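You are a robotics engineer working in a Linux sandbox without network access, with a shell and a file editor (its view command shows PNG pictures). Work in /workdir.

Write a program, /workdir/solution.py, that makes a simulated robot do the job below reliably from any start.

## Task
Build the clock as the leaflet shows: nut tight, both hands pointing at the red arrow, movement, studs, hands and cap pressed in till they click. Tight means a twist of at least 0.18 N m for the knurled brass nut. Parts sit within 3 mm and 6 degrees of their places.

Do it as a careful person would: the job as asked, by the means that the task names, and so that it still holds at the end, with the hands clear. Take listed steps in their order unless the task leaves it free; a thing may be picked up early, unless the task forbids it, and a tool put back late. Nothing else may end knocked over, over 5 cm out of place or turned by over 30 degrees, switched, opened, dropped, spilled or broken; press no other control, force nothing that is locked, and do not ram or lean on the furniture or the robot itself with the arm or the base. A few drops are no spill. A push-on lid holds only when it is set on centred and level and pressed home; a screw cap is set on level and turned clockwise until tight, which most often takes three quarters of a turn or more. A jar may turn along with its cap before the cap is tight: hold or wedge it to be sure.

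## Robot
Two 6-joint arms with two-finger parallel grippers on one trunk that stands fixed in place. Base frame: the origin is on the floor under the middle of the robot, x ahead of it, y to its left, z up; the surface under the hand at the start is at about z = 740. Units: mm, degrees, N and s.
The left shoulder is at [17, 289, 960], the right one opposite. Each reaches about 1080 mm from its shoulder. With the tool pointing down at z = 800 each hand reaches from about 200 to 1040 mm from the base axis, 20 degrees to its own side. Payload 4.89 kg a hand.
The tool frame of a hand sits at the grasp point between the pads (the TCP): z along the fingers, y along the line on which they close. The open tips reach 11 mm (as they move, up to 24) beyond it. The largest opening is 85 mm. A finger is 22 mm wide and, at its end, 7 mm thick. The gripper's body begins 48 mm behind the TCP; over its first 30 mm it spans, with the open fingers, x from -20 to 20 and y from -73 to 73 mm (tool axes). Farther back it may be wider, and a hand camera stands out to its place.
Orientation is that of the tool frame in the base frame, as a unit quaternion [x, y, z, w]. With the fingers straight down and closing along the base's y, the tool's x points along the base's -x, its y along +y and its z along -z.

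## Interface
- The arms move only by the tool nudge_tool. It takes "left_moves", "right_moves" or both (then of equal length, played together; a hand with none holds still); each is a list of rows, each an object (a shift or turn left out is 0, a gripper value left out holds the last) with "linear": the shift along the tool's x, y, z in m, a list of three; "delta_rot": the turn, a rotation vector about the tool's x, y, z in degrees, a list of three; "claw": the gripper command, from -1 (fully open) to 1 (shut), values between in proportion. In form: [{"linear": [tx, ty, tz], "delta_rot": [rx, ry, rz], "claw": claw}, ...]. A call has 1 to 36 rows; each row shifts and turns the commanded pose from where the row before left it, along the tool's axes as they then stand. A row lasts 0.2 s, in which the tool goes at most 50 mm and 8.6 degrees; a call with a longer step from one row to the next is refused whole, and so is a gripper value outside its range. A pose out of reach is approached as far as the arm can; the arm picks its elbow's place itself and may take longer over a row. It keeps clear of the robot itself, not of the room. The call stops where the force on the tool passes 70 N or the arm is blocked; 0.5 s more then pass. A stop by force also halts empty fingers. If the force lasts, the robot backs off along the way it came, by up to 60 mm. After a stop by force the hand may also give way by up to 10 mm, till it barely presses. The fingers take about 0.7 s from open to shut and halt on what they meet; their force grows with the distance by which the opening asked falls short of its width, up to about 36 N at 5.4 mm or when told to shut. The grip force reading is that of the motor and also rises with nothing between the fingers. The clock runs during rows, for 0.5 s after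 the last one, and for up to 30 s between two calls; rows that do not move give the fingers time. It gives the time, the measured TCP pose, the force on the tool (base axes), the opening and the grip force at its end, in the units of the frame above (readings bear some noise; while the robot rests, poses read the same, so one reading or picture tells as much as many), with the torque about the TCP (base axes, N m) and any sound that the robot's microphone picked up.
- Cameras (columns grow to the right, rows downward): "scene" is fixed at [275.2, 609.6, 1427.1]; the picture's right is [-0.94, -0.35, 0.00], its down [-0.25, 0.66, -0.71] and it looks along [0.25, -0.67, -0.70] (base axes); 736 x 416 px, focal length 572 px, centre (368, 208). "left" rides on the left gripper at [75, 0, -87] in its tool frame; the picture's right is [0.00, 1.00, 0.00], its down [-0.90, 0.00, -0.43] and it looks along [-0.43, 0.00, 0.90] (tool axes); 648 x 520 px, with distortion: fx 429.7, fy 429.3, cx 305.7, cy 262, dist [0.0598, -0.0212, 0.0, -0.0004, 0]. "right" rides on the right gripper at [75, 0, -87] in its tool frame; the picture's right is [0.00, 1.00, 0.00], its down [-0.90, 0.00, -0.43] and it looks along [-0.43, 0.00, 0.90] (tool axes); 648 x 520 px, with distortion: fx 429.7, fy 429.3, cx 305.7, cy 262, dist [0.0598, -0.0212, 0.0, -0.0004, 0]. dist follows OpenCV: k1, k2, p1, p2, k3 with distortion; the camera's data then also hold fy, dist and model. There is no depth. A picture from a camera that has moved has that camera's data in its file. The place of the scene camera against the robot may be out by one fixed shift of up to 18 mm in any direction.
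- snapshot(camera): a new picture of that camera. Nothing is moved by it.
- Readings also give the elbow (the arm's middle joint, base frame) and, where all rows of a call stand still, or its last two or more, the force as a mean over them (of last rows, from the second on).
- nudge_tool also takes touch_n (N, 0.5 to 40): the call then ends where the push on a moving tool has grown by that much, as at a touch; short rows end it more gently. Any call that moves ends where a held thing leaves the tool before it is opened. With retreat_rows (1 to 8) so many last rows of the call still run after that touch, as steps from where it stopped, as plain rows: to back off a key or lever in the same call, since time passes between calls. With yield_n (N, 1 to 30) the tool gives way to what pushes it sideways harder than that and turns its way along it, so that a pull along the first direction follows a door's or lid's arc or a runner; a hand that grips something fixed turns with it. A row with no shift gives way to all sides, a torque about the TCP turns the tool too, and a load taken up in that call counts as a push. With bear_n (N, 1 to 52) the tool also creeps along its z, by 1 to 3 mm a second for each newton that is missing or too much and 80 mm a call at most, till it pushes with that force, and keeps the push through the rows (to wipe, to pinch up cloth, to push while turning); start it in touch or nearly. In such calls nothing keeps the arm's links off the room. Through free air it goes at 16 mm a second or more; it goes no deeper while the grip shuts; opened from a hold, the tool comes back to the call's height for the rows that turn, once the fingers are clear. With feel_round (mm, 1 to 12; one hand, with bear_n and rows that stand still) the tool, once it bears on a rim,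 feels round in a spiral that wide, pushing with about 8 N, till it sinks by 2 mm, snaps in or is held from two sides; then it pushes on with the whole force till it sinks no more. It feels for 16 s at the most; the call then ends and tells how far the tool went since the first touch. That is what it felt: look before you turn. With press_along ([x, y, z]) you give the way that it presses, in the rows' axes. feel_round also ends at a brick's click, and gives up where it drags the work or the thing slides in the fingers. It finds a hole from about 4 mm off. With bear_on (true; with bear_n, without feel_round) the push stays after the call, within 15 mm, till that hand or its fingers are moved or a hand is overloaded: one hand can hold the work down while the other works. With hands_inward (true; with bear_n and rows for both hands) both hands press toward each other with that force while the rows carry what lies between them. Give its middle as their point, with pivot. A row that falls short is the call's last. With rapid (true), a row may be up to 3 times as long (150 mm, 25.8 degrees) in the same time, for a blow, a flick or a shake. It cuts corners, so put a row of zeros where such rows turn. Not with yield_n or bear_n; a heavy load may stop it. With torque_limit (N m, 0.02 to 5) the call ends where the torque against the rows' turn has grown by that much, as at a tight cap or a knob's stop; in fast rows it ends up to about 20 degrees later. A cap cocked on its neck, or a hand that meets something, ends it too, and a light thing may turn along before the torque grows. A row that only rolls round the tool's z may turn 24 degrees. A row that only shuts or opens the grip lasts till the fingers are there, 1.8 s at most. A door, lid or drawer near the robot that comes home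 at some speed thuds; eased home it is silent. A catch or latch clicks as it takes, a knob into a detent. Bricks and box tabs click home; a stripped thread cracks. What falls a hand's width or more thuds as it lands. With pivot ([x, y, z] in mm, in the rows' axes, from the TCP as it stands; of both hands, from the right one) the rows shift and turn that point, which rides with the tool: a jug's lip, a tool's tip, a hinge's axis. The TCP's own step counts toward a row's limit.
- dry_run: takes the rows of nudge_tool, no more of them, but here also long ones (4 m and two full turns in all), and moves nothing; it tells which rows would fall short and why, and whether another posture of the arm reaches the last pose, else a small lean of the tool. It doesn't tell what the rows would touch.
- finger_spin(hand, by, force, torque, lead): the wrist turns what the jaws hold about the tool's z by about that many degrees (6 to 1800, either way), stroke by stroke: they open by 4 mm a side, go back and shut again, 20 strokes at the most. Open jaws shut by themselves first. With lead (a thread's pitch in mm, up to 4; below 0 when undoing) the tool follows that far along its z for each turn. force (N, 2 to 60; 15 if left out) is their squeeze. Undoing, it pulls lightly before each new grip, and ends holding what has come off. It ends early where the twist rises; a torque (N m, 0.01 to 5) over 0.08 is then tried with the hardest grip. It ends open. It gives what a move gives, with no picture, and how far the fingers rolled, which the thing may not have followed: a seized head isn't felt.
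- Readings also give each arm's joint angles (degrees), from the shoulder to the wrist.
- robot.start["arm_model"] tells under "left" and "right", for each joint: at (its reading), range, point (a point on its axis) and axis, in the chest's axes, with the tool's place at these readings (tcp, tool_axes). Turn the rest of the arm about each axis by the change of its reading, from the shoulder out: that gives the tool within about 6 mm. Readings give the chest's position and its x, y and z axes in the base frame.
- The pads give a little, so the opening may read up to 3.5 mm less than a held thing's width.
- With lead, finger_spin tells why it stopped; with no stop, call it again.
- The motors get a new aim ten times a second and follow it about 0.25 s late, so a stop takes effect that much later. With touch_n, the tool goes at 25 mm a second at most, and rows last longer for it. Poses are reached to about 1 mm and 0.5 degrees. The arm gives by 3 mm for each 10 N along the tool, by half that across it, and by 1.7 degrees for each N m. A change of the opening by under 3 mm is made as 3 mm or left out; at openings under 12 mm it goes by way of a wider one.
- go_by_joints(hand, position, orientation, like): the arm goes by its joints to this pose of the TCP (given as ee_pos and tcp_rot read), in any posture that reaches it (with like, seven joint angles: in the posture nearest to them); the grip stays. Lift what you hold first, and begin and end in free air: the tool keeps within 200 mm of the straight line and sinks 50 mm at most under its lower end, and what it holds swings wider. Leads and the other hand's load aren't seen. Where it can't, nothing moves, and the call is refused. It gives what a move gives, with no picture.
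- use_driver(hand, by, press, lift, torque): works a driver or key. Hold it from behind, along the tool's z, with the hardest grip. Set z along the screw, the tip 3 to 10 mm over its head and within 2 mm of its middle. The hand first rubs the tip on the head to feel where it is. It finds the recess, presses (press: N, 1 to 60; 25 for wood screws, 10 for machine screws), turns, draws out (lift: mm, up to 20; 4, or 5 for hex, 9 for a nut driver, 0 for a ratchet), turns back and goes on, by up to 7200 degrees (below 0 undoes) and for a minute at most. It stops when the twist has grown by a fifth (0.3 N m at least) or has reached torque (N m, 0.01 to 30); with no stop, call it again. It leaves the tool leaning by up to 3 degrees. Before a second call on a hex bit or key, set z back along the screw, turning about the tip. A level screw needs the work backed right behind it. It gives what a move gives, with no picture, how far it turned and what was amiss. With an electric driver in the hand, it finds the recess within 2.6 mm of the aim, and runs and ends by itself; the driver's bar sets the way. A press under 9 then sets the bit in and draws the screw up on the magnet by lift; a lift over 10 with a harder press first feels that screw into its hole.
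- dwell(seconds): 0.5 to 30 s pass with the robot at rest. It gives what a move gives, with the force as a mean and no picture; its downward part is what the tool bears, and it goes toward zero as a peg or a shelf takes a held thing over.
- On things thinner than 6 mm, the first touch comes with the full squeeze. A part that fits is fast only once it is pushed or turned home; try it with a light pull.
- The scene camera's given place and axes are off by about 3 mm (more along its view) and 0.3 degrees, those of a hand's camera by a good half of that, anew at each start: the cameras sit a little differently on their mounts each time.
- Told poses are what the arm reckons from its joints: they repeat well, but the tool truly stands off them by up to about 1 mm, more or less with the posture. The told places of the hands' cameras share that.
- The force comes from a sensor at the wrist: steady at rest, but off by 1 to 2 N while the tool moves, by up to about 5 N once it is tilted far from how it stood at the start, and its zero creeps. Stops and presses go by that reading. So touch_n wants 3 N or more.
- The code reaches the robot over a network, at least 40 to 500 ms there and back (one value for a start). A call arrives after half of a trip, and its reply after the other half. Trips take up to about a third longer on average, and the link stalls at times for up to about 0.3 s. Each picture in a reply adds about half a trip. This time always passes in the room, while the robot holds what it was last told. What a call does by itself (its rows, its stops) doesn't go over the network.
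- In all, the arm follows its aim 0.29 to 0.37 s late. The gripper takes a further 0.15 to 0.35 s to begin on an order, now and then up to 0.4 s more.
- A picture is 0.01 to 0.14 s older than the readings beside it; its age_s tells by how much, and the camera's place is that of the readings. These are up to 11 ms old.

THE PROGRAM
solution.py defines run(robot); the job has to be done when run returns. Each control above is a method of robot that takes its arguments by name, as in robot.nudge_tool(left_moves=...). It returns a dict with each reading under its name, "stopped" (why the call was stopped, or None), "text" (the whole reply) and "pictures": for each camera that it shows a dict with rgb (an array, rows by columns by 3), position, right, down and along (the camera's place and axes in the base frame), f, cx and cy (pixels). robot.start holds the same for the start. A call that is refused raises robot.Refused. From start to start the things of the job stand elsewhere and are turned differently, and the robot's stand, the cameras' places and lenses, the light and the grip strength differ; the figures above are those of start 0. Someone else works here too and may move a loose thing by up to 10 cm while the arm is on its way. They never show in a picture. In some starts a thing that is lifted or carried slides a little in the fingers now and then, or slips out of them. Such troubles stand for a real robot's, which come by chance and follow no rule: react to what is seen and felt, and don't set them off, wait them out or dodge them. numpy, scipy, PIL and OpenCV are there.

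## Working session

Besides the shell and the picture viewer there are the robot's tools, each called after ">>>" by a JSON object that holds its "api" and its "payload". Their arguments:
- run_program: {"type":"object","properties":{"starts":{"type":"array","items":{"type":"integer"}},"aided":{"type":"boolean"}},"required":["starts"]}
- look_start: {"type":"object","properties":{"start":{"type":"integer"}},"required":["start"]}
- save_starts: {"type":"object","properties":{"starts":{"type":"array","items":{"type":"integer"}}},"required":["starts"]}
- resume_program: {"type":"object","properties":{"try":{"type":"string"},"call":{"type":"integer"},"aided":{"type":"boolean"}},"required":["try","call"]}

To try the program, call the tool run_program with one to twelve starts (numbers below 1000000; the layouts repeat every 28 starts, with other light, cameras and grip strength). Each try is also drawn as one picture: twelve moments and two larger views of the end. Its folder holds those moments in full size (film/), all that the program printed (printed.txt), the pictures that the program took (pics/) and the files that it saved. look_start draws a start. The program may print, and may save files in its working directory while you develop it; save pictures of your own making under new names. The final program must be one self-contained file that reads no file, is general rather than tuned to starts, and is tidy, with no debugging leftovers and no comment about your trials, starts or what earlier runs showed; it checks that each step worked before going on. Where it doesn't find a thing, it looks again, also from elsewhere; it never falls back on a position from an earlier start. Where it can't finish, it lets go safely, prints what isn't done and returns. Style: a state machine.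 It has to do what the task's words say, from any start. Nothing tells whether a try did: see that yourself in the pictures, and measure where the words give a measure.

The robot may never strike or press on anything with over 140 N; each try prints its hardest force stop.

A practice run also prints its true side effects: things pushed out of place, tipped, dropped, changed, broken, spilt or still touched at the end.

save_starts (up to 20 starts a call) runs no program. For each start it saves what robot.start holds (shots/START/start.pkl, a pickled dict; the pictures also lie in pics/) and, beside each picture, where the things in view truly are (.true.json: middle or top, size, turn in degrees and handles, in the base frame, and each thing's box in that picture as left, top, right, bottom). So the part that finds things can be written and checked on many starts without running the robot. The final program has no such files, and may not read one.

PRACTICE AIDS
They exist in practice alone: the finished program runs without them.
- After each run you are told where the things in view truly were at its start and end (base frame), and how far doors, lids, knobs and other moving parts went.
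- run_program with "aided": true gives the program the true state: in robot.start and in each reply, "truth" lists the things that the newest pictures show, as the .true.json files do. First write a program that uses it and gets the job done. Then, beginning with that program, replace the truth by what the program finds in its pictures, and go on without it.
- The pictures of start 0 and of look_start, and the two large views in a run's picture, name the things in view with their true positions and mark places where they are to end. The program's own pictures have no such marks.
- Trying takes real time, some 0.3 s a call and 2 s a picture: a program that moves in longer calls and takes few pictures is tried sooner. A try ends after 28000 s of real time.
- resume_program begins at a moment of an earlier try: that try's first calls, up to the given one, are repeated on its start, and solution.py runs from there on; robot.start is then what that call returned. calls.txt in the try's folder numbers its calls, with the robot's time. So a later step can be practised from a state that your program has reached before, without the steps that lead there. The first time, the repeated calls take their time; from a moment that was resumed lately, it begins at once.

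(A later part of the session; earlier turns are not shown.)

```bash
cd /workdir; sed -n 1,45p src/b_vision.py; cat src/c_dial.py src/d_bench.py
```

```text
# ---------------------------------------------------------------- pictures

def log_colours(rgb):
    """Redness, yellowness and lightness of each pixel; the first two don't change in shade."""
    r, g, b = np.moveaxis(np.log(rgb + 4.0), -1, 0)
    return np.stack([r - g, g - b, g])


def least(*terms):
    return np.minimum.reduce(terms)


def darkness(red, yellow, light):
    return least(-0.42 - light - red, -0.45 - 0.35 * (light + red) - 2.2 * yellow,
                 0.25 - np.abs(red + 0.15), yellow + 0.65)


# Each rule is positive on its colour; the arguments are taken against the table's wood.
COLOURS = {
    "teal": lambda red, yellow, light: -0.40 - red,
    "orange": lambda red, yellow, light: least(red - 0.25, yellow + 0.07, 0.22 + 0.55 * red - yellow),
    "red": lambda red, yellow, light: least(red - 0.42, 0.02 - yellow + 0.08 * red),
    "yellow": lambda red, yellow, light: least(yellow - 0.15, 0.05 + 0.6 * yellow - red),
    "brass": lambda red, yellow, light: least(yellow - 0.22, 0.6 * yellow - 0.05 - red),
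    "steel": lambda red, yellow, light: least(-0.10 - yellow - 0.5 * red, 0.35 - np.abs(red)),
    "pale": lambda red, yellow, light: least(-0.15 - yellow, red + 0.35, light + 0.55),
    "wood": lambda red, yellow, light: least(0.1 - np.abs(red), 0.13 - np.abs(yellow), light + 0.45),
    "hole": lambda red, yellow, light: -0.8 - light,
    "dark": darkness,
    "works": lambda red, yellow, light: np.maximum.reduce([
        darkness(red, yellow, light), least(-0.95 - light, 0.3 - red), least(yellow - 0.2, 0.9 * yellow - red)]),
}


def fill_holes(mask, largest):
    for contour in cv2.findContours(mask, cv2.RETR_LIST, cv2.CHAIN_APPROX_SIMPLE)[0]:
        if 0 < cv2.contourArea(contour, True) < largest:
            cv2.drawContours(mask, [contour], -1, 1, -1)
    return mask


class View:
    """One picture of a hand's camera, freed of distortion, with the place it was taken from."""


# ---------------------------------------------------------------- the dial

DIAL = lathe((DIAL_RADIUS, 0), (DIAL_RADIUS, DIAL_HEIGHT), sides=48)
ARROW_RING = 48.5
ARROW = prism([(ARROW_RING + 13, 0), (ARROW_RING - 7, 9), (ARROW_RING - 7, -9)], DIAL_HEIGHT)


def hole_sightings(view, dial, slack=4.0):
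    """The stud holes that show empty in the view, as {number: pixel of the hole's middle}."""
    step, found = 0.2, {}
    for k, place in enumerate(hole_places(dial) - HOLE_CHAMFER * Z):
        radius = hole_kind(k).pin / 2 + 0.15
        half = radius + slack + 1
        corner, n = place - half * (X + Y), int(2 * half / step)
        if not view.sees([place + (radius + 1) * heading(a) for a in range(0, 360, 60)]).all():
            continue
        patch = view.flatten(view.rgb, corner, (n, n), step)[..., 0]
        low, high = np.percentile(patch, [2, 70])
        if low > 0.62 * high:
            continue
        dark = (patch < (low + high) / 2).astype(np.uint8)
        _, _, stats, centres = cv2.connectedComponentsWithStats(dark)
        for (x, y, w, h, area), centre in zip(stats[1:], centres[1:]):
            whole = x > 0 and y > 0 and x + w < n and y + h < n
            round_ = abs(w - h) * step < 1.2 and area > 0.7 * w * h
            if whole and round_ and abs(np.sqrt(area / np.pi) * step - radius) < 0.5:
                found[k] = view.project(corner + step * np.r_[centre, 0])
    return found


def rim_sightings(view, dial, slack=6.0):
    """Pixels of the dial's upper edge, where it stands against the table."""
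    top = carry(dial, DIAL_HEIGHT * Z)
    radii = np.arange(DIAL_RADIUS - slack, DIAL_RADIUS + slack, 0.25)
    pixels = []
    for a in range(0, 360, 4):
        line = top + radii[:, None] * heading(a)
        if (view.position - line[0]) @ heading(a) > 0 or not view.sees(line[::8]).all():
            continue
        at = view.project(line).astype(np.float32)[None]
        score = cv2.remap(view.score("pale"), at[..., 0], at[..., 1], cv2.INTER_LINEAR)[0]
        pale = np.flatnonzero(score > 0)
        if len(pale) > 6 and pale[-1] < len(radii) - 4 and len(pale) == pale[-1] + 1:
            pixels.append(at[0, pale[-1]] / 2 + at[0, pale[-1] + 1] / 2)
    return pixels


def arrow_bearing(views, top, otherwise):
    """The way from the dial's middle to its red arrow, where that shows."""
    bearings = [bearing(place - top) for view in views for place, area in view.blobs("red", top[2])
                if abs(level_distance(place, top) - ARROW_RING) < 7 and 85 < area < 220]
    if not bearings:
        return otherwise
    return bearings[0] + float(np.median(wrapped(np.array(bearings) - bearings[0])))


def stud_sightings(view, dial, filled, slack):
    """The studs that show in the filled holes, as {number: pixel of the hole's middle}."""
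    found = {}
    for k in filled:
        part = Part(hole_kind(k), Step(hole_kind(k), k).seat(dial))
        if view.sees(part.points).all():
            edges = EdgeMap(view, part.kind, part.middle, [Solid(carry(dial, DIAL))])
            part = fit_outline(part, [edges], freedoms([slack * X, slack * Y]), 6)
            if part.misfit < 0.35:
                found[k] = view.project(part.pose[:3, 3] - HOLE_CHAMFER * Z)
    return found


def refine_dial(dial, views, filled=(), slack=4.0):
    """The dial's pose from its holes, studs and rim, or None if it doesn't show within slack of there."""
    holes = [(view, k, pixel, spread) for view in views
             for found, spread in ((hole_sightings(view, dial, slack), 0.15),
                                   (stud_sightings(view, dial, filled, slack), 0.5))
             for k, pixel in found.items()]
    rim = [(view, pixel) for view in views for pixel in rim_sightings(view, dial, slack + 2)]
    if len(holes) < 2 and len(rim) < 10:
        return None
    rim_from = np.array([view.position for view, _ in rim]).reshape(-1, 3)
    rim_rays = np.array([view.on_level(pixel, TABLE) for view, pixel in rim]).reshape(-1, 3) - rim_from
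    spreads = np.array([spread for *_, spread in holes for _ in "xy"] + [0.8] * len(rim))

    def placed(x):
        return pose([dial[0, 3] + x[0], dial[1, 3] + x[1], TABLE + x[2]], turn(Z, x[3]) @ dial[:3, :3])

    def errors(x):
        at = placed(x)
        places = hole_places(at) - HOLE_CHAMFER * Z
        of_holes = [(view.on_level(pixel, places[k, 2]) - places[k])[:2] for view, k, pixel, _ in holes]
        points = rim_from + rim_rays * ((at[2, 3] + DIAL_HEIGHT - rim_from[:, 2]) / rim_rays[:, 2])[:, None]
        of_rim = np.hypot(*(points - at[:3, 3])[:, :2].T) - DIAL_RADIUS + 0.35
        return np.r_[np.concatenate(of_holes + [of_rim]) / spreads, x / (8.0, 8.0, 0.5, 3.0)]

    start = least_squares(errors, np.zeros(4), loss="soft_l1").x
    result = least_squares(errors, start, loss="cauchy")
    return placed(result.x) if np.median(np.abs(result.fun[:-4]) * spreads) < 0.3 * slack else None


def find_dial(views, filled=(), old_way=None):
    """Searches the table for a pale disc with bare wood round it and a red arrow on it."""
    corner, size, step = np.array([200.0, -600.0, TABLE + DIAL_HEIGHT]), (225, 300), 4.0
    pale, seen = coverage(views, "pale", corner, size, step)
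    radius = np.hypot(*np.mgrid[-28:29, -28:29]) * step
    disc, ring = (radius > 30) & (radius < DIAL_RADIUS - 2), (radius > DIAL_RADIUS + 3) & (radius < 112)
    kernel = (disc / disc.sum() - ring / ring.sum()).astype(np.float32)
    match = cv2.filter2D((pale + 0.05) / (seen + 0.1), -1, kernel)
    for _ in range(3):
        row, column = np.unravel_index(np.argmax(match), match.shape)
        if match[row, column] < 0.4:
            break
        cv2.circle(match, (int(column), int(row)), 12, 0, -1)
        dial = pose(corner + step * np.array([column, row, 0]) - DIAL_HEIGHT * Z)
        for _ in range(2):
            way = arrow_bearing(views, carry(dial, DIAL_HEIGHT * Z), old_way)
            dial = None if way is None else refine_dial(pose(dial[:3, 3], turn(Z, way)), views, filled, 8.0)
            if dial is None:
                break
        else:
            return dial
    return None


def mount_error(dial, views):
    """The error of a hand camera's given place and axes, from the dial's holes in several views."""
    sightings = [hole_sightings(view, dial, 7.0) for view in views]
    if sum(len(found) >= 5 for found in sightings) < 3:
        return None

    def errors(x):
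        places = hole_places(pose(dial[:3, 3] * (1, 1, 0) + TABLE * Z + x[6:9], turn(Z, x[9]) @ dial[:3, :3]))
        out = [x[:6] / (3.0, 3.0, 3.0, 0.25, 0.25, 0.25), x[8:9] / 0.3]
        for view, found in zip(views, sightings):
            view.correct(x[:6])
            out += [(view.project(places[k] - HOLE_CHAMFER * Z) - pixel) / 0.5 for k, pixel in found.items()]
        return np.concatenate(out)

    result = least_squares(errors, np.zeros(10), loss="soft_l1")
    return result.x[:6] if np.median(np.abs(result.fun)) < 1.0 else None


# ---------------------------------------------------------------- the table

RACK_HEIGHT, RACK_PITCH = 18.0, 42.0
RACK = block((-63, 63), (-42, 42), (0, RACK_HEIGHT))
RACK_HOLES = block((-RACK_PITCH, 0, RACK_PITCH), (-RACK_PITCH / 2, RACK_PITCH / 2), (RACK_HEIGHT,))
REST = [block((-42, 42), (-75, 75), (0, 12)),
        block((-32, -24), (-18, 70), (0, 16)), block((7, 15), (-18, 70), (0, 18))]
REST_PLACES = {HOUR: (-28.0, 50.5, 16.0), MINUTE: (-27.7, 5.7, 16.0), WASHER: (0.0, -52.0, 17.0)}
LEAFLET_SLOPE, LEAFLET_HEIGHT = 57.0, 260.0
GOOD_FIT = 0.5
LOOKALIKES = {MOVEMENT: (MOVEMENT, COVER), NUT: (NUT, COVER, MOVEMENT), WASHER: (WASHER, HOUR, MINUTE),
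              HOUR: (HOUR, MOVEMENT), MINUTE: (MINUTE, HOUR, MOVEMENT)}


def rack_marks(views):
    """Places that may be holes of a rack, each with a weight: empty holes tell more than studs."""
    level = TABLE + RACK_HEIGHT
    marks = [(place, 1.0) for view in views for place, area in view.blobs("hole", level - 0.5) if 20 < area < 100]
    return marks + [(view.on_level(pixel, level + HEAD / 2), 0.1)
                    for view in views for kind in (TEAL, ORANGE) for pixel in view.spots(kind)]


def match_rack(rack, marks):
    """The rack laid on the marks that lie at its holes, and how many of its holes have one."""
    places, weights = np.array([place[:2] for place, _ in marks]), np.array([weight for _, weight in marks])
    distances = np.linalg.norm(carry(rack, RACK_HOLES)[:, None, :2] - places, axis=2)
    holes, chosen = np.nonzero(distances < 4.5)
    if len(set(holes)) < 3:
        return rack, 0
    return laid_on(RACK_HOLES[holes], places[chosen], weights[chosen]), len(set(holes))


def find_racks(views):
    marks, places = rack_marks(views), []
    for place, _ in marks:
        if all(level_distance(place, other) > 4 for other in places):
            places.append(place)
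    fits = [match_rack(laid_on(RACK_HOLES[[k, k + 1]], (a, b), np.ones(2)), marks)
            for a, b in itertools.combinations(places, 2) if abs(level_distance(a, b) - RACK_PITCH) < 3.5
            for k in (0, 2, 4)]
    racks = []
    for rack, count in sorted(fits, key=lambda fit: -fit[1]):
        if count >= 5 and all(level_distance(rack[:3, 3], other[:3, 3]) > 80 for other in racks):
            racks.append(match_rack(rack, marks)[0])
    return racks


def find_leaflets(views, dial):
    """Wedges that stand for the pale boards behind the dial, which lean away from their feet."""
    corner, size, step = np.array([dial[0, 3] + DIAL_RADIUS + 25, -600.0, TABLE]), (130, 400), 3.0
    (pale, seen), (wood, _) = (coverage(views, colour, corner, size, step) for colour in ("pale", "wood"))
    board = (pale > 0.5 * seen + 0.1) & (cv2.blur(np.float32(wood > 0.5 * seen + 0.1), (25, 1), anchor=(0, 0)) < 0.25)
    rows = np.flatnonzero(board.any(1) & ~board[:, 0])
    fronts, wedges = board.argmax(1), []
    while len(rows) > 20:
        lines = [(slope, fronts[row] - slope * row) for row in rows[::3] for slope in np.linspace(-0.3, 0.3, 21)]
        on_line = max((rows[np.abs(np.polyval(line, rows) - fronts[rows]) < 1.6] for line in lines), key=len)
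        on_line = max(np.split(on_line, np.flatnonzero(np.diff(on_line) > 25) + 1), key=len)
        if len(on_line) < 20:
            break
        ends = on_line[[0, -1]] + (-2, 2)
        foot = corner + step * np.column_stack([np.polyval(np.polyfit(on_line, fronts[on_line], 1), ends), ends, (0, 0)])
        back = foot + unit(np.cross(foot[1] - foot[0], Z)) * LEAFLET_HEIGHT / np.tan(np.radians(LEAFLET_SLOPE))
        wedges.append(Solid(np.vstack([foot, back, back + LEAFLET_HEIGHT * Z])))
        rows = rows[(rows < ends[0]) | (rows > ends[1])]
    return wedges


class Bench:
    """What is known to stand on the table."""

    def __init__(self):
        self.dial, self.rest = None, None
        self.racks, self.leaflets, self.overview = [], [], []
        self.loose, self.mirages, self.done = [], [], []

    @property
    def filled(self):
        return [step.hole for step in self.done if step.hole is not None]

    def parts(self, without=()):
        built = [Part(step.kind, step.seat(self.dial)) for step in self.done if step not in without]
        return built + [part for part in self.loose if part not in without]

    def solids(self, without=()):
        boards = [carry(self.dial, DIAL)] + [carry(rack, RACK) for rack in self.racks]
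        boards += [] if self.rest is None else [carry(self.rest, piece) for piece in REST]
        return ([Solid(board) for board in boards] + self.leaflets
                + [solid for part in self.parts(without) for solid in part.solids])

    def holes(self):
        return np.vstack([hole_places(self.dial)] + [carry(rack, RACK_HOLES) for rack in self.racks])

    def edge_maps(self, kind, point, views, without=()):
        solids = self.solids(without)
        alike = [piece for part in self.parts(without) if part.kind.colour == kind.colour for piece in part.pieces]
        alike += [carry(self.dial, ARROW)] if kind is CAP else []
        return [EdgeMap(view, kind, point, solids, alike) for view in views]

    def fit_spot(self, kind, view, pixel, views, without=()):
        """The part of this kind that shows at the pixel, as it rests on the table or on something else."""
        levels = {TABLE, TABLE + REST_PLACES.get(kind, 0 * Z)[2]}
        for solid in self.solids(without):
            level = solid.high[2]
            broad = (solid.high - solid.low)[:2].max() > 35 and level < TABLE + 40
            if broad and solid.clearance(view.on_level(pixel, level + 6)[None] - 10 * Z, 9) < 9:
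                levels.add(round(level))
        if not kind.pin and level_distance(view.on_level(pixel, TABLE + kind.seat + kind.middle), self.dial[:3, 3]) < 12:
            levels.add(TABLE + kind.seat + 1)
        maps = self.edge_maps(kind, view.on_level(pixel, TABLE + 12), views, without)
        fit = fit_resting(kind, view, pixel, levels, maps)
        for hole in self.holes() if kind.pin else ():
            if level_distance(view.on_level(pixel, hole[2] + kind.middle), hole) < 6:
                sunk = fit_outline(Part(kind, pose(hole)), maps, freedoms([2 * X, 2 * Y, 0.3 * Z]))
                if sunk.misfit < max(0.3, fit.misfit + 0.1):
                    return sunk
        if fit.misfit > 0.2 and len(maps) > 1:
            askew = fit_outline(fit, maps, freedoms(4 * np.eye(3), 12 * np.eye(3)))
            if askew.misfit < fit.misfit - 0.1 and askew.points[:, 2].min() > TABLE - 2:
                return askew
        return fit

    def find_parts(self, kind, views):
        """All that looks like a loose part of this kind, the likeliest first."""
        spots = [(view, pixel, view.on_level(pixel, TABLE + 12)) for view in views for pixel in view.spots(kind)]
        spots.sort(key=lambda spot: level_distance(spot[0].position, spot[2]))
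        known, found, tried = [part for part in self.parts() if part.kind in LOOKALIKES.get(kind, (kind,))], [], []
        for view, pixel, place in spots:
            taken = self.leaflets + [solid for part in known + found for solid in part.solids]
            if (sum(level_distance(place, other) < 12 for other in tried) > 1 or not within_reach(place)
                    or any(solid.crossed(view.position, view.on_level(pixel, TABLE)[None])[0] for solid in taken)):
                continue
            tried.append(place)
            cross = place + kind.size * np.array([X, -X, Y, -Y])
            others = sorted((other for other in views if other.sees(cross).all()
                             and angle_between(other.position - place, view.position - place) > 12),
                            key=lambda other: np.linalg.norm(other.position - place))
            fit = self.fit_spot(kind, view, pixel, [view] + others[:1])
            if fit.misfit < GOOD_FIT and self.has_room_for(fit, found):
                found.append(fit)
        return sorted(found, key=self.doubt)

    def doubt(self, part):
        """Grows for a part that fits badly, lies far off or off its rest, or wasn't there at a closer look."""
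        mirages = sum(other.kind is part.kind and level_distance(other.middle, part.middle) < 12
                      for other in self.mirages)
        far_off = max(0.0, level_distance(part.middle, self.dial[:3, 3]) - 380) / 500
        return part.misfit + 0.2 * mirages + far_off + 0.15 * (part.kind in REST_PLACES and not at_rest_level(part))

    def has_room_for(self, part, others=()):
        return all(np.linalg.norm(part.middle - other.middle) > 9 for other in self.loose + list(others))

    def take_stock(self, views):
        """Finds the racks, the leaflet, the parts rest and the loose parts anew."""
        self.overview, self.loose = views, []
        self.racks, self.leaflets = find_racks(views), find_leaflets(views, self.dial)
        for kind in KINDS:
            needed = sum(step.kind is kind and step not in self.done for step in LEAFLET)
            self.loose += self.find_parts(kind, views)[:needed] if needed else []
        self.place_rest()

    def place_rest(self):
        """The parts rest is told by the hands and the washer that lie on it."""
        own, seen = [], []
        for part in self.loose:
            if part.kind in REST_PLACES and at_rest_level(part):
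                for along in (0 * X, 40 * X) if part.kind.keyed else (0 * X,):
                    own.append(REST_PLACES[part.kind] + along)
                    seen.append(carry(part.pose, along))
        if len(own) > 1:
            rest = laid_on(own, seen, np.ones(len(own)))
            if np.abs(carry(rest, own) - seen)[:, :2].max() < 8:
                self.rest = rest

    def look_closer(self, part, views):
        """Fits a loose part anew in views that were taken of it, or forgets it where it has gone."""
        view = views[-1]
        spots = sorted(view.spots(part.kind), key=lambda pixel: np.linalg.norm(pixel - view.project(part.middle)))
        self.loose.remove(part)
        for pixel in spots[:2]:
            if level_distance(view.on_level(pixel, part.middle[2]), part.middle) < 30:
                fit = self.fit_spot(part.kind, view, pixel, views)
                if fit.misfit < GOOD_FIT and self.has_room_for(fit):
                    self.loose.append(fit)
                    return fit
        self.mirages.append(part)
        return None

    def adjust(self, part, views):
        """Corrects a loose part's pose by a little, and tells how well it suits the last view."""
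        maps = self.edge_maps(part.kind, part.middle, views, [part])
        turns = [6 * Z] if part.kind.keyed or 20 < part.tilt < 160 else []
        fit = fit_outline(part, maps, freedoms([3 * X, 3 * Y, (0.5 if len(maps) > 1 else 0.05) * Z], turns))
        fit.misfit = fit_outline(fit, maps[-1:], freedoms([0.01 * Z]), 1).misfit
        return fit

    def fit_held(self, part, view, tool, fingers):
        """Corrects a part in a gripper, where it can slide along the pads and turn between them."""
        kind = part.kind
        edges, = self.edge_maps(kind, part.middle, [view])
        edges.solids += [Solid(piece) for piece in fingers]
        if kind is MOVEMENT:
            edges.blurred |= view.paint(fingers, 3) > 0
        across, closing, along = tool[:3, :3].T
        turns = [8 * part.axis] if kind.keyed else []
        fits = [fit_outline(Part(kind, shifted(part.pose, slid * along)), [edges],
                            freedoms([1.0 * across, 0.6 * closing, 1.5 * along], turns)) for slid in (0, 5, -5, 10)]
        fit = min(fits, key=lambda fit: fit.misfit + 0.01 * np.linalg.norm(fit.middle - part.middle))
        return fit if fit.misfit < GOOD_FIT else part

    def fit_seat(self, step, views):
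        part = Part(step.kind, step.seat(self.dial))
        maps = self.edge_maps(step.kind, part.middle, views, [step])
        return fit_outline(part, maps, freedoms([1.5 * X, 1.5 * Y, 0.3 * Z], [5 * Z] if step.kind.keyed else []))

    def in_seat(self, step, views):
        """The step's part as the views show it in its seat, or None if they don't."""
        fit = self.fit_seat(step, views)
        return fit if fit.misfit < GOOD_FIT and level_distance(fit.pose[:3, 3], step.seat(self.dial)[:3, 3]) < 2 else None

    def askew(self, step, views):
        """By how much the step's part points beside the arrow."""
        return wrapped(bearing(self.fit_seat(step, views).pose[:3, 0]) - bearing(self.dial[:3, 0]))

    def refresh(self, part, views):
        """Corrects the racks and the parts that stand near a part."""
        marks = rack_marks(views)
        self.racks = [match_rack(rack, marks)[0] if marks else rack for rack in self.racks]
        for i, other in enumerate(self.loose):
            if other is not part and level_distance(other.middle, part.middle) < other.kind.size + 45:
                fit = self.adjust(other, views)
                self.loose[i] = fit if fit.misfit < GOOD_FIT else other
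        self.place_rest()

    def on_dial(self, part):
        return level_distance(part.middle, self.dial[:3, 3]) < DIAL_RADIUS and part.middle[2] > TABLE + DIAL_HEIGHT

    def topmost(self, part):
        """The part itself, or the one that lies on it."""
        return next((other for other in self.loose if other.middle[2] > part.middle[2] + 7
                     and level_distance(other.middle, part.middle) < part.kind.radius + 2), part)

    def is_bare(self, place, radius):
        """Whether the overview shows plain table all round the place."""
        points = place + np.array([r * radius * heading(a) for r in (0.3, 0.65, 1) for a in range(0, 360, 20)])
        wood = np.any([view.sees(points) & (view.sample(view.score("wood"), points) > 0)
                       for view in self.overview], axis=0)
        return wood.mean() > 0.93


def at_rest_level(part):
    return abs(part.pose[2, 3] - TABLE - REST_PLACES[part.kind][2]) < 4


def within_reach(place):
    return 250 < place[0] < 1020 and abs(place[1]) < 560
```

```bash
cd /workdir; cat src/e_motion.py src/f_plans.py
```

```text
# ---------------------------------------------------------------- the arms

ROW_SHIFT, ROW_TURN, ROW_ROLL, MOST_ROWS = 46.0, 8.3, 23.5, 36
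TRAVEL_HEIGHT = 850
ARM_GIVE = 0.65     # mm for each newton


class Trouble(Exception):
    """A step didn't work out; the job goes on from a new look at the table."""


class Arm:
    """Kinematics of one arm, from the model that the robot gives."""

    JOINTS = [0, 1, 3, 4, 5, 6]

    def __init__(self, model, chest):
        self.zero = np.array(model["at"], float)[self.JOINTS]
        self.limits = np.array(model["range"], float)[self.JOINTS] + (6, -6)
        self.limits[2, 0] = 14.0
        self.limits[4] = 18.0, 162.0
        self.points = carry(chest, model["point"])[self.JOINTS]
        self.axes = np.array([unit(chest[:3, :3] @ model["axis"][j]) for j in self.JOINTS])
        tool_x, _, tool_z = np.array(model["tool_axes"], float)
        self.tool = chest @ pose(model["tcp"], frame(tool_z, tool_x))

    def forward(self, angles):
        """The tool's pose, and a point and the axis of each joint."""
        chain, points, axes = np.eye(4), [], []
        for point, axis, angle in zip(self.points, self.axes, angles - self.zero):
            points.append(carry(chain, point))
            axes.append(chain[:3, :3] @ axis)
            spin = turn(axis, angle)
            chain = chain @ pose(point - spin @ point, spin)
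        return chain @ self.tool, np.array(points), np.array(axes)

    def solve(self, goal):
        """Joint angles for the pose, in the posture of the start, or None if it is out of reach."""
        angles = self.zero.copy()
        for whole in (False, True):
            for _ in range(25):
                at, points, axes = self.forward(angles)
                if whole:
                    askew = cv2.Rodrigues(goal[:3, :3] @ at[:3, :3].T)[0].ravel()
                else:
                    askew = np.cross(at[:3, 2], goal[:3, 2])
                error = np.r_[goal[:3, 3] - at[:3, 3], 400 * askew]
                if np.linalg.norm(error) < (0.5 if whole else 10.0):
                    break
                slopes = np.vstack([np.cross(axes, at[:3, 3] - points).T, 400 * axes.T])
                change = np.degrees(np.linalg.solve(slopes.T @ slopes + 200 * np.eye(6), slopes.T @ error))
                angles += change * min(1.0, 25 / np.abs(change).max())
            else:
                return None
            roll = bearing(at[:3, :3].T @ goal[:3, 0]) * np.sign(axes[5] @ at[:3, 2])
            angles[5] = wrapped(angles[5] + (0 if whole else roll))
        return angles if np.all((angles > self.limits[:, 0]) & (angles < self.limits[:, 1])) else None

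    def reaches(self, *goals):
        return all(self.solve(goal) is not None for goal in goals)

    def roll_range(self, angles):
        """How far the tool can roll about its z from these joint angles, back and ahead."""
        return np.sort((self.limits[5] - angles[5]) * np.sign(self.axes[5] @ self.tool[:3, 2])) + (6, -6)

    def outward(self, place):
        """The bearing of a place from the arm's base."""
        return bearing(place - self.points[0])


def claw_for(gap):
    return float(np.clip(1 - 2 * gap / FULL_GAP, -1, 1))


def between(a, b, share):
    spin = turn(turn_vector(a[:3, :3].T @ b[:3, :3]), share)
    return pose(a[:3, 3] + share * (b[:3, 3] - a[:3, 3]), a[:3, :3] @ spin)


def row_count(a, b, shift=ROW_SHIFT):
    """How many rows it takes from one pose to the other, not rounded."""
    return max(np.linalg.norm(b[:3, 3] - a[:3, 3]) / shift,
               np.linalg.norm(turn_vector(a[:3, :3].T @ b[:3, :3])) / ROW_TURN)


def straight(a, b, shift=ROW_SHIFT):
    n = max(1, int(np.ceil(row_count(a, b, shift))))
    return [between(a, b, (i + 1) / n) for i in range(n)]


def screwed(start, degrees, pitch=0.0):
    """Poses that roll the tool about its z, and advance it along that by the pitch for each turn."""
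    n = max(1, int(np.ceil(abs(degrees) / ROW_ROLL)))
    return [start @ pose(angle / 360 * pitch * Z, turn(Z, angle)) for angle in degrees * np.arange(1, n + 1) / n]


class Rig:
    """The robot's hands and cameras. It keeps the pose that each hand was last told to take."""

    def __init__(self, robot):
        self.robot, self.readings = robot, dict(robot.start)
        chest = pose(robot.start["chest position"], np.array(robot.start["chest axes"], float).T)
        self.arms = {hand: Arm(robot.start["arm_model"][hand], chest) for hand in HANDS}
        self.aim = {hand: self.tool(hand) for hand in HANDS}
        self.aim_age = dict.fromkeys(HANDS, 5)
        self.mount = {hand: np.zeros(6) for hand in HANDS}
        self.wood = dict.fromkeys(HANDS)
        self.clicks = 0

    def tool(self, hand):
        return pose(self.readings[hand + "_ee_pos"], Rotation.from_quat(self.readings[hand + "_tcp_rot"]).as_matrix())

    def angles(self, hand):
        return np.array(self.readings[hand + "_joint angles"], float)[Arm.JOINTS]

    def gap(self, hand):
        return self.readings[hand + "_finger_gap"]

    def height_over(self, hand, goal):
        return self.tool(hand)[2, 3] - goal[2, 3]

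    def twist(self, hand):
        """The torque on the tool about the vertical."""
        return self.readings[hand + "_torque"][2]

    def call(self, control, **arguments):
        try:
            reply = getattr(self.robot, control)(**arguments)
        except self.robot.Refused as refusal:
            raise Trouble(f"{control} was refused: {refusal}") from None
        self.readings.update(reply)
        self.clicks += any(line.startswith("heard") and "snap" in line for line in reply["text"].splitlines())
        return reply

    def snapshot(self, hand):
        picture = self.call("snapshot", camera=hand)["pictures"][hand]
        view = View(picture, hand, self.tool(hand), self.gap(hand), self.wood[hand])
        view.correct(self.mount[hand])
        self.wood[hand] = view.wood
        return view

    def forget_aim(self, hand, age=0):
        self.aim[hand], self.aim_age[hand] = self.tool(hand), age

    def follow(self, paths, gaps=None, **options):
        """Plays lists of poses, a row each, and tells why the call stopped early, if it did."""
        gaps = gaps or {}
        length = max(map(len, paths.values()))
        for first in range(0, length, MOST_ROWS):
            moves = {}
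            for hand, path in paths.items():
                moves[hand + "_moves"] = rows = []
                for i in range(first, min(length, first + MOST_ROWS)):
                    goal = path[min(i, len(path) - 1)]
                    step = inverse(self.aim[hand]) @ goal
                    rows.append({"linear": (step[:3, 3] / 1000).round(7).tolist(),
                                 "delta_rot": turn_vector(step[:3, :3]).round(5).tolist()})
                    self.aim[hand] = goal
                if hand in gaps and first == 0:
                    rows[0]["claw"] = claw_for(gaps[hand])
            stopped = self.call("nudge_tool", **moves, **options)["stopped"]
            for hand in paths:
                self.reconcile(hand, bool(stopped), "bear_n" in options)
            if stopped:
                return stopped
        return None

    def reconcile(self, hand, stopped, crept):
        """After a stop the aim starts anew at the reading, and then settles over the next moves."""
        if stopped or crept or row_count(self.aim[hand], self.tool(hand), 25.0) > 0.25:
            self.forget_aim(hand, int(stopped))
        else:
            self.aim_age[hand] += 1
            self.aim[hand] = between(self.aim[hand], self.tool(hand), 1 / min(self.aim_age[hand], 8))

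    def grip(self, hand, gap):
        self.call("nudge_tool", **{hand + "_moves": [{"claw": claw_for(gap)}]})
        return self.gap(hand)

    def slide(self, hand, goal, shift=ROW_SHIFT, gap=None, **options):
        return self.follow({hand: straight(self.aim[hand], goal, shift)},
                           None if gap is None else {hand: gap}, **options)

    def rise(self, hand, height):
        return self.slide(hand, shifted(self.aim[hand], height * Z), 20.0)

    def touch(self, hand, goal, force=5.0, shift=5.0):
        """Goes slowly to the goal, or till the tool meets something; tells how far it stays short."""
        self.slide(hand, goal, shift, touch_n=force)
        return float((goal[:3, 3] - self.tool(hand)[:3, 3]) @ unit(goal[:3, 2]))

    def push(self, hand, force):
        """Pushes straight down till the force is reached, and eases off."""
        self.touch(hand, shifted(self.aim[hand], -(ARM_GIVE * force + 6) * Z), force, 1.5)

    def feel_in(self, hand, force, width):
        """Feels round for the hole under the held part, and pushes it in with this force."""
        down = self.aim[hand][:3, :3].T @ -Z
        self.follow({hand: [self.aim[hand]] * 4}, bear_n=force, press_along=down.round(4).tolist(), feel_round=width)

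    def route(self, hand, goal, height):
        """A way to the goal in three legs: up to the height, across with the wrist turning evenly, and down."""
        arm, start = self.arms[hand], self.aim[hand]
        above_start = shifted(start, Z * max(0.0, height - start[2, 3]))
        above_goal = shifted(goal, Z * max(0.0, height - goal[2, 3]))
        first, last = self.angles(hand), arm.solve(goal)
        if last is None:
            raise Trouble(f"the {hand} hand can't reach {goal[:3, 3].round()}")
        askew = [inverse(arm.forward(q)[0]) @ at for q, at in ((first, start), (last, goal))]
        n = max(1, int(np.ceil(max(row_count(above_start, above_goal), np.abs(last - first)[3:].max() / 12))))
        while True:
            across = [pose(between(above_start, above_goal, t)[:3, 3],
                           (arm.forward(first + t * (last - first))[0] @ between(*askew, t))[:3, :3])
                      for t in np.arange(1, n + 1) / n]
            longest = max(row_count(a, b) for a, b in zip([above_start] + across, across))
            if longest < 1.02:
                break
            n = max(n + 1, int(n * longest))
        up = straight(start, above_start) + [above_start] if height > start[2, 3] + 1 else []
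        down = [above_goal] + straight(above_goal, goal) if height > goal[2, 3] + 1 else []
        return up, across, down

    def safe_route(self, hand, goal, solids, load):
        """The lowest way to the goal on which the gripper and its load keep off the solids."""
        points = np.vstack([gripper_points(round(self.gap(hand))), load])
        far = level_distance(self.aim[hand][:3, 3], goal[:3, 3]) > 130
        for height in range(TRAVEL_HEIGHT if far else TRAVEL_HEIGHT - 50, 1060, 25):
            up, across, down = self.route(hand, goal, height)
            start = up[-1] if up else self.aim[hand]
            swept = [between(a, b, share) for a, b in zip([start] + across, across) for share in (0.33, 0.67, 1)]
            if all(clearance(carry(at, points), solids, 12.0) > 11 for at in swept):
                break
        return up + across + down

    def travel(self, goals, solids=(), loads=None, gaps=None):
        """Takes one hand or both to poses in free air. Loads are points in tool axes."""
        for _ in range(2):
            stopped = self.follow({hand: self.safe_route(hand, goal, solids, (loads or {}).get(hand, [0 * Z]))
                                   for hand, goal in goals.items()}, gaps)
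            if all(row_count(self.tool(hand), goal, 12.0) < 0.3 for hand, goal in goals.items()):
                return
            if stopped:
                raise Trouble(f"a move was stopped: {stopped.split(';')[0]}")
        raise Trouble("a hand didn't get to its place")


# ---------------------------------------------------------------- grasps and other plans

PITCHES = (0, 10, -10, 20, -20)
HOVER, STAND_OFF = 32.0, 45.0


class Use(Enum):
    SET_IN = auto()
    PASS_ON = auto()
    SET_ASIDE = auto()


@dataclass
class Grasp:
    use: Use
    tool: np.ndarray
    width: float
    cost: float
    opening: float = 0.0
    hand: str = None
    part: Part = None


def tool_at(tips, approach, closing, width):
    """The tool's pose when its finger tips hold this width on either side of a point."""
    return pose(tips - approach * tip_reach(width), np.column_stack([np.cross(closing, approach), closing, approach]))


def tool_on_top(part, closing, pitch, level, width, corner=7.0):
    """The tool along the part's axis, or pitched with the tips' low corner so far beside it, down to a level."""
    approach = turn(closing, pitch) @ -part.axis
    across = np.cross(closing, approach)
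    low = -np.sign(across @ part.axis) * across if pitch else 0 * X
    tips = carry(part.pose, level * Z) + corner * (low - (low @ part.axis) * part.axis) - FINGER_HALF_WIDTH * low
    return tool_at(tips, approach, closing, width)


def closings(part):
    """The level lines on which the fingers may close on a part."""
    if part.kind in (HOUR, MINUTE):
        return [part.pose[:3, 1], -part.pose[:3, 1]]
    if 15 < part.tilt < 165:
        return [sign * unit(np.cross(part.axis, Z)) for sign in (1, -1)]
    return list(carry(pose(axes=part.pose[:3, :3]), [heading(a) for a in range(0, 360, 15)]))


def span(points, line):
    """The middle and the width of the points along a line."""
    along = points @ line
    return (along.max() + along.min()) / 2, along.max() - along.min()


def setting_grasps(part):
    """Grasps from the part's top, with which it can go straight into the clock."""
    kind = part.kind
    pitches = (0,) if kind in (WASHER, NUT) else PITCHES if part.tilt < 15 else PITCHES + (30, -30)
    for closing, pitch, (rank, level) in itertools.product(closings(part), pitches, enumerate(kind.tips)):
        tool = tool_on_top(part, closing, pitch, level, kind.width)
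        if angle_between(tool[:3, 2], -Z) < 34:
            for offset in (0,) if pitch else (0, 4, -4):
                cost = 0.3 * abs(pitch) + 0.6 * abs(offset) + 8 * rank
                yield Grasp(Use.SET_IN, tool @ pose(offset * X), kind.width, cost)


def passing_grasps(part):
    """Grasps by the foot of a part that lies or stands on its head, which leave its top to the other hand."""
    kind = part.kind
    if kind.handle is None:
        return
    if abs(part.tilt - 90) < 15:
        closing = unit(np.cross(Z, part.axis))
        approach = np.cross(closing, part.axis)
        width = kind.pin or span(part.pieces[0], closing)[1]
        depth = part.middle[2] - part.points[:, 2].min() - 1.5
        for share in (1.0, 0.7):
            tips = carry(part.pose, (kind.handle - FINGER_HALF_WIDTH) * Z) + share * depth * approach
            yield Grasp(Use.PASS_ON, tool_at(tips, approach, closing, width), width, 18 - 3 * share)
    elif part.tilt > 165:
        width = kind.pin or kind.width
        for closing, offset in itertools.product(closings(part), (0, 5, -5)):
            tool = tool_at(carry(part.pose, kind.handle * Z), part.axis, closing, width)
            yield Grasp(Use.PASS_ON, tool @ pose(offset * X), width, 15 + 0.4 * abs(offset))


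def shifting_grasps(part):
    """Grasps from straight above, good only for putting the part down elsewhere."""
    lines = [(unit(closing * (1, 1, 0)), part.pieces[0]) for closing in closings(part)]
    if abs(part.tilt - 90) < 15 and part.kind is not MOVEMENT:
        lines += [(sign * unit(part.axis * (1, 1, 0)), part.points) for sign in (1, -1)]
    for (closing, points), offset, rise in itertools.product(lines, (0, 4, -4, 8, -8), (1.5, 4.0)):
        centre, width = span(points, closing)
        tips = part.middle + closing * (centre - part.middle @ closing)
        tips[2] = part.pieces[0][:, 2].min() + rise
        if tips[2] < part.middle[2] - 1:
            tool = tool_at(tips, -Z, closing, width) @ pose(offset * X)
            yield Grasp(Use.SET_ASIDE, tool, width, 40 + 0.5 * abs(offset) + rise + 2 * (len(points) > len(part.pieces[0])))


def room(tool, gaps, solids):
    """The least room beside the fingers at these openings, or -1 if they touch something."""
    points = carry(tool, np.vstack([gripper_points(round(gap)) for gap in gaps]))
    return clearance(points + 5 * Z, solids, 5.0) if clearance(points, solids, 1.0) > 0.45 else -1.0


def held_by(tool, part):
    """The part in tool axes, as the pads centre and square it."""
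    held = Part(part.kind, inverse(tool) @ part.pose)
    if abs(held.axis[1]) > 0.5:
        return held
    axes = frame(held.axis * (1, 0, 1), held.pose[:3, 0])
    return Part(part.kind, pose(held.middle * (1, 0, 1) - axes[:, 2] * part.kind.middle, axes))


def seating(step, dial, held, tool):
    """The pose nearest to the tool's that has the held part in its seat."""
    seat = step.seat(dial)
    if not step.kind.keyed:
        seat = pose(seat[:3, 3], frame(Z, (tool @ held.pose)[:3, 0]))
    return seat @ inverse(held.pose)


class Planner:
    """Works out poses for the hands from what is known of the table."""

    def __init__(self, rig, bench):
        self.rig, self.bench = rig, bench

    def awkwardness(self, hand, tool):
        """Grows with the wrist's turn from where it is and from the middle of its range."""
        outward = heading(self.rig.arms[hand].outward(tool[:3, 3]))
        return (angle_between(tool[:3, 0], self.rig.aim[hand][:3, 0]) + angle_between(tool[:3, 0], -outward)) / 120

    def best(self, hand, options, rise):
        """Of (cost, tool) options, the cheapest that the hand reaches, there and so much higher."""
        for _, tool in sorted(options, key=lambda option: option[0] + self.awkwardness(hand, option[1])):
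            if self.rig.arms[hand].reaches(tool, shifted(tool, rise * Z)):
                return tool
        return None

    def viewpoint(self, hand, point, slant, height, without=()):
        """A pose from which the camera looks down on the point at this slant, with little in between."""
        solids, options = self.bench.solids(without), []
        near = point + block((-6, 6), (-6, 6), (-4, 2))
        for yaw in range(0, 360, 20):
            eye = point + height * (Z - np.tan(np.radians(slant)) * heading(yaw))
            tool = pose(eye - tool_axes(yaw) @ CAMERA_PLACE, tool_axes(yaw))
            if clearance(carry(tool, gripper_points(FULL_GAP)), solids, 15.0) >= 15:
                hidden = np.any([solid.crossed(eye, near) for solid in solids
                                 if solid.clearance(near, 50.0) < 50] + [near[:, 0] < 0], axis=0)
                options.append((5 * hidden.mean(), tool))
        return self.best(hand, options, 20.0)

    def seat(self, hand, step, held, gaps=()):
        """The tool's pose with the held part in its seat; with gaps, one that leaves the fingers room."""
        solids, options = self.bench.solids() if gaps else [], []
        for spin in (0,) if step.kind.keyed else range(0, 360, 15):
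            tool = step.seat(self.bench.dial) @ pose(axes=turn(Z, spin)) @ inverse(held.pose)
            spare = clearance(carry(shifted(tool, 8 * Z), gripper_points(round(max(gaps)))), solids, 7.0) if gaps else 7
            options.append((7 - spare, tool))
        return self.best(hand, options, 65.0)

    def taking(self, hand, step, part, giver):
        """How the hand takes a part by its top from the giver's tool, so that it can set it in."""
        kind, across = part.kind, unit(np.cross(part.axis, giver[:3, 1]))
        for pitch in PITCHES:
            options = []
            for roll in (0, 180) + ((25, -25, 155, -155) if kind.keyed else ()):
                tool = tool_on_top(part, turn(part.axis, roll) @ across, pitch,
                                   max(kind.tips[0], kind.handle + 3.5), kind.width)
                angles = self.rig.arms[hand].solve(tool)
                if angles is not None and self.rig.arms[hand].reaches(shifted(tool, STAND_OFF * part.axis)):
                    options.append((abs(angles[5]) + 60 * bool(roll % 180), tool))
            for _, tool in sorted(options, key=lambda option: option[0]):
                if self.seat(hand, step, held_by(tool, part)) is not None:
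                    return tool
        return None

    def meeting(self, hand, step, held):
        """The poses of the giving and the taking tool: in a V for a lying part, else face to face."""
        side = SIDE[hand]
        if abs(held.axis[2]) < 0.5:
            place, axes = np.array([520.0, 0.0, 860.0]), frame(-side * Y - Z, side * Y - Z)
        else:
            place, axes = np.array([520.0, -40 * side, 915.0]), frame(heading(-40 * side) - 0.18 * Z, -Z)
        giver = pose(place - axes @ held.middle, axes)
        taker = self.taking(OTHER[hand], step, Part(held.kind, giver @ held.pose), giver)
        return (giver, taker) if taker is not None and self.rig.arms[hand].reaches(giver) else None

    def grasp(self, hand, step, part):
        """The best grasp on a loose part for this step; on a part of another kind, one for setting it aside."""
        solids = [solid for solid in self.bench.solids([part]) if solid.clearance(part.points, 140.0) < 140]
        grasps = list(shifting_grasps(part))
        if step.kind is part.kind:
            grasps += list(setting_grasps(part)) + list(passing_grasps(part))
        for grasp in grasps:
            grasp.cost += self.awkwardness(hand, grasp.tool)
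        best, leads_on = None, {}
        for grasp in sorted(grasps, key=lambda grasp: grasp.cost):
            if best is not None and grasp.cost >= best.cost:
                break
            widest = max(grasp.width, part.kind.width - 5 if grasp.use is Use.PASS_ON and part.tilt < 165 else 0)
            spare, margin = max((min(room(grasp.tool, (widest + 2 * margin, grasp.width), solids), margin), margin)
                                for margin in (5.0, 3.5, 2.0))
            grasp.opening = widest + 2 * margin
            grasp.cost += 0.3 * (5 - spare) ** 2 + 30 * max(0.0, 1.5 - spare)
            if spare < 0.5 or best is not None and grasp.cost >= best.cost:
                continue
            held = held_by(grasp.tool, part)
            key = (grasp.use, *held.pose[:3, (0, 2) if part.kind.keyed else (2,)].round(2).ravel())
            if leads_on.get(key, True) and self.rig.arms[hand].reaches(grasp.tool, shifted(grasp.tool, 60 * Z)):
                if key not in leads_on and grasp.use is not Use.SET_ASIDE:
                    follow_up = self.seat if grasp.use is Use.SET_IN else self.meeting
                    leads_on[key] = follow_up(hand, step, held) is not None
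                if leads_on.get(key, True):
                    best, grasp.hand, grasp.part = grasp, hand, part
        return best

    def fetching(self, step, part):
        """The best grasp of either hand on the part."""
        near = "left" if part.middle[1] > 0 else "right"
        grasps = [self.grasp(near, step, part)]
        if grasps[0] is None or grasps[0].cost > (20 if grasps[0].use is Use.PASS_ON else 8):
            grasps.append(self.grasp(OTHER[near], step, part))
        return min(filter(None, grasps), key=lambda grasp: grasp.cost + 4 * (grasp.hand != near), default=None)

    def errand(self, step):
        """The grasp on the part to go for next: one for the step, or one that is in the way."""
        bench = self.bench
        wanted = sorted((part for part in bench.loose if part.kind is step.kind),
                        key=lambda part: (part.tilt > 15, level_distance(part.middle, bench.dial[:3, 3])))
        grasps = []
        for part in list(filter(bench.on_dial, bench.loose)) or map(bench.topmost, wanted):
            grasps.append(self.fetching(step, part))
            if grasps[-1] is not None and grasps[-1].use is not Use.SET_ASIDE and grasps[-1].cost < 35:
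                return grasps[-1]
        if not any(grasps):
            grasps = [self.fetching(step, other) for other in bench.loose for part in wanted
                      if other is not part and level_distance(other.middle, part.middle) < other.kind.size + 35]
        return min(filter(None, grasps), key=lambda grasp: grasp.cost, default=None)

    def pressing(self, step, first_hand):
        """The hand and the tool's pose at which the finger tips rest on top of the step's part in its seat."""
        part = Part(step.kind, step.seat(self.bench.dial))
        for pitch, hand in itertools.product(PITCHES, (first_hand, OTHER[first_hand])):
            tools = [tool_on_top(part, closing, pitch, step.kind.top, step.kind.straddle, 0.0) for closing in closings(part)]
            tool = self.best(hand, [(0.0, tool) for tool in tools], 50.0)
            if tool is not None:
                return hand, tool
        raise Trouble("no hand reaches its seat")

    def free_spot(self, hand, held):
        """The tool's pose that sets the held part on bare table, clear of all else and in reach of both hands."""
        solids, start = self.bench.solids(), self.rig.aim[hand][:3, 3]
        places = sorted(block(range(400, 801, 20), range(-340, 341, 20), (TABLE,)),
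                        key=lambda place: level_distance(place, start) + 0.5 * level_distance(place, (560, 0)))
        for spare, place in itertools.product((45.0, 28.0), places):
            radius = held.kind.size + spare
            if all(solid.clearance(place[None], radius) >= radius for solid in solids) and self.bench.is_bare(place, radius):
                options, outward = [], heading(self.rig.arms[hand].outward(place))
                for yaw in range(0, 360, 15):
                    axes = tool_axes(yaw)
                    part = Part(held.kind, pose(axes=axes) @ held.pose)
                    lowest = min(part.points[:, 2].min(), -tip_reach(self.rig.gap(hand)))
                    way = 1 if part.tilt > 75 else -1
                    options.append((-4 * way * part.axis @ outward,
                                    pose(place - part.middle * (1, 1, 0) - lowest * Z, axes)))
                tool = self.best(hand, options, 60.0)
                if tool is not None:
                    return tool
        raise Trouble("there is no free spot on the table")
```

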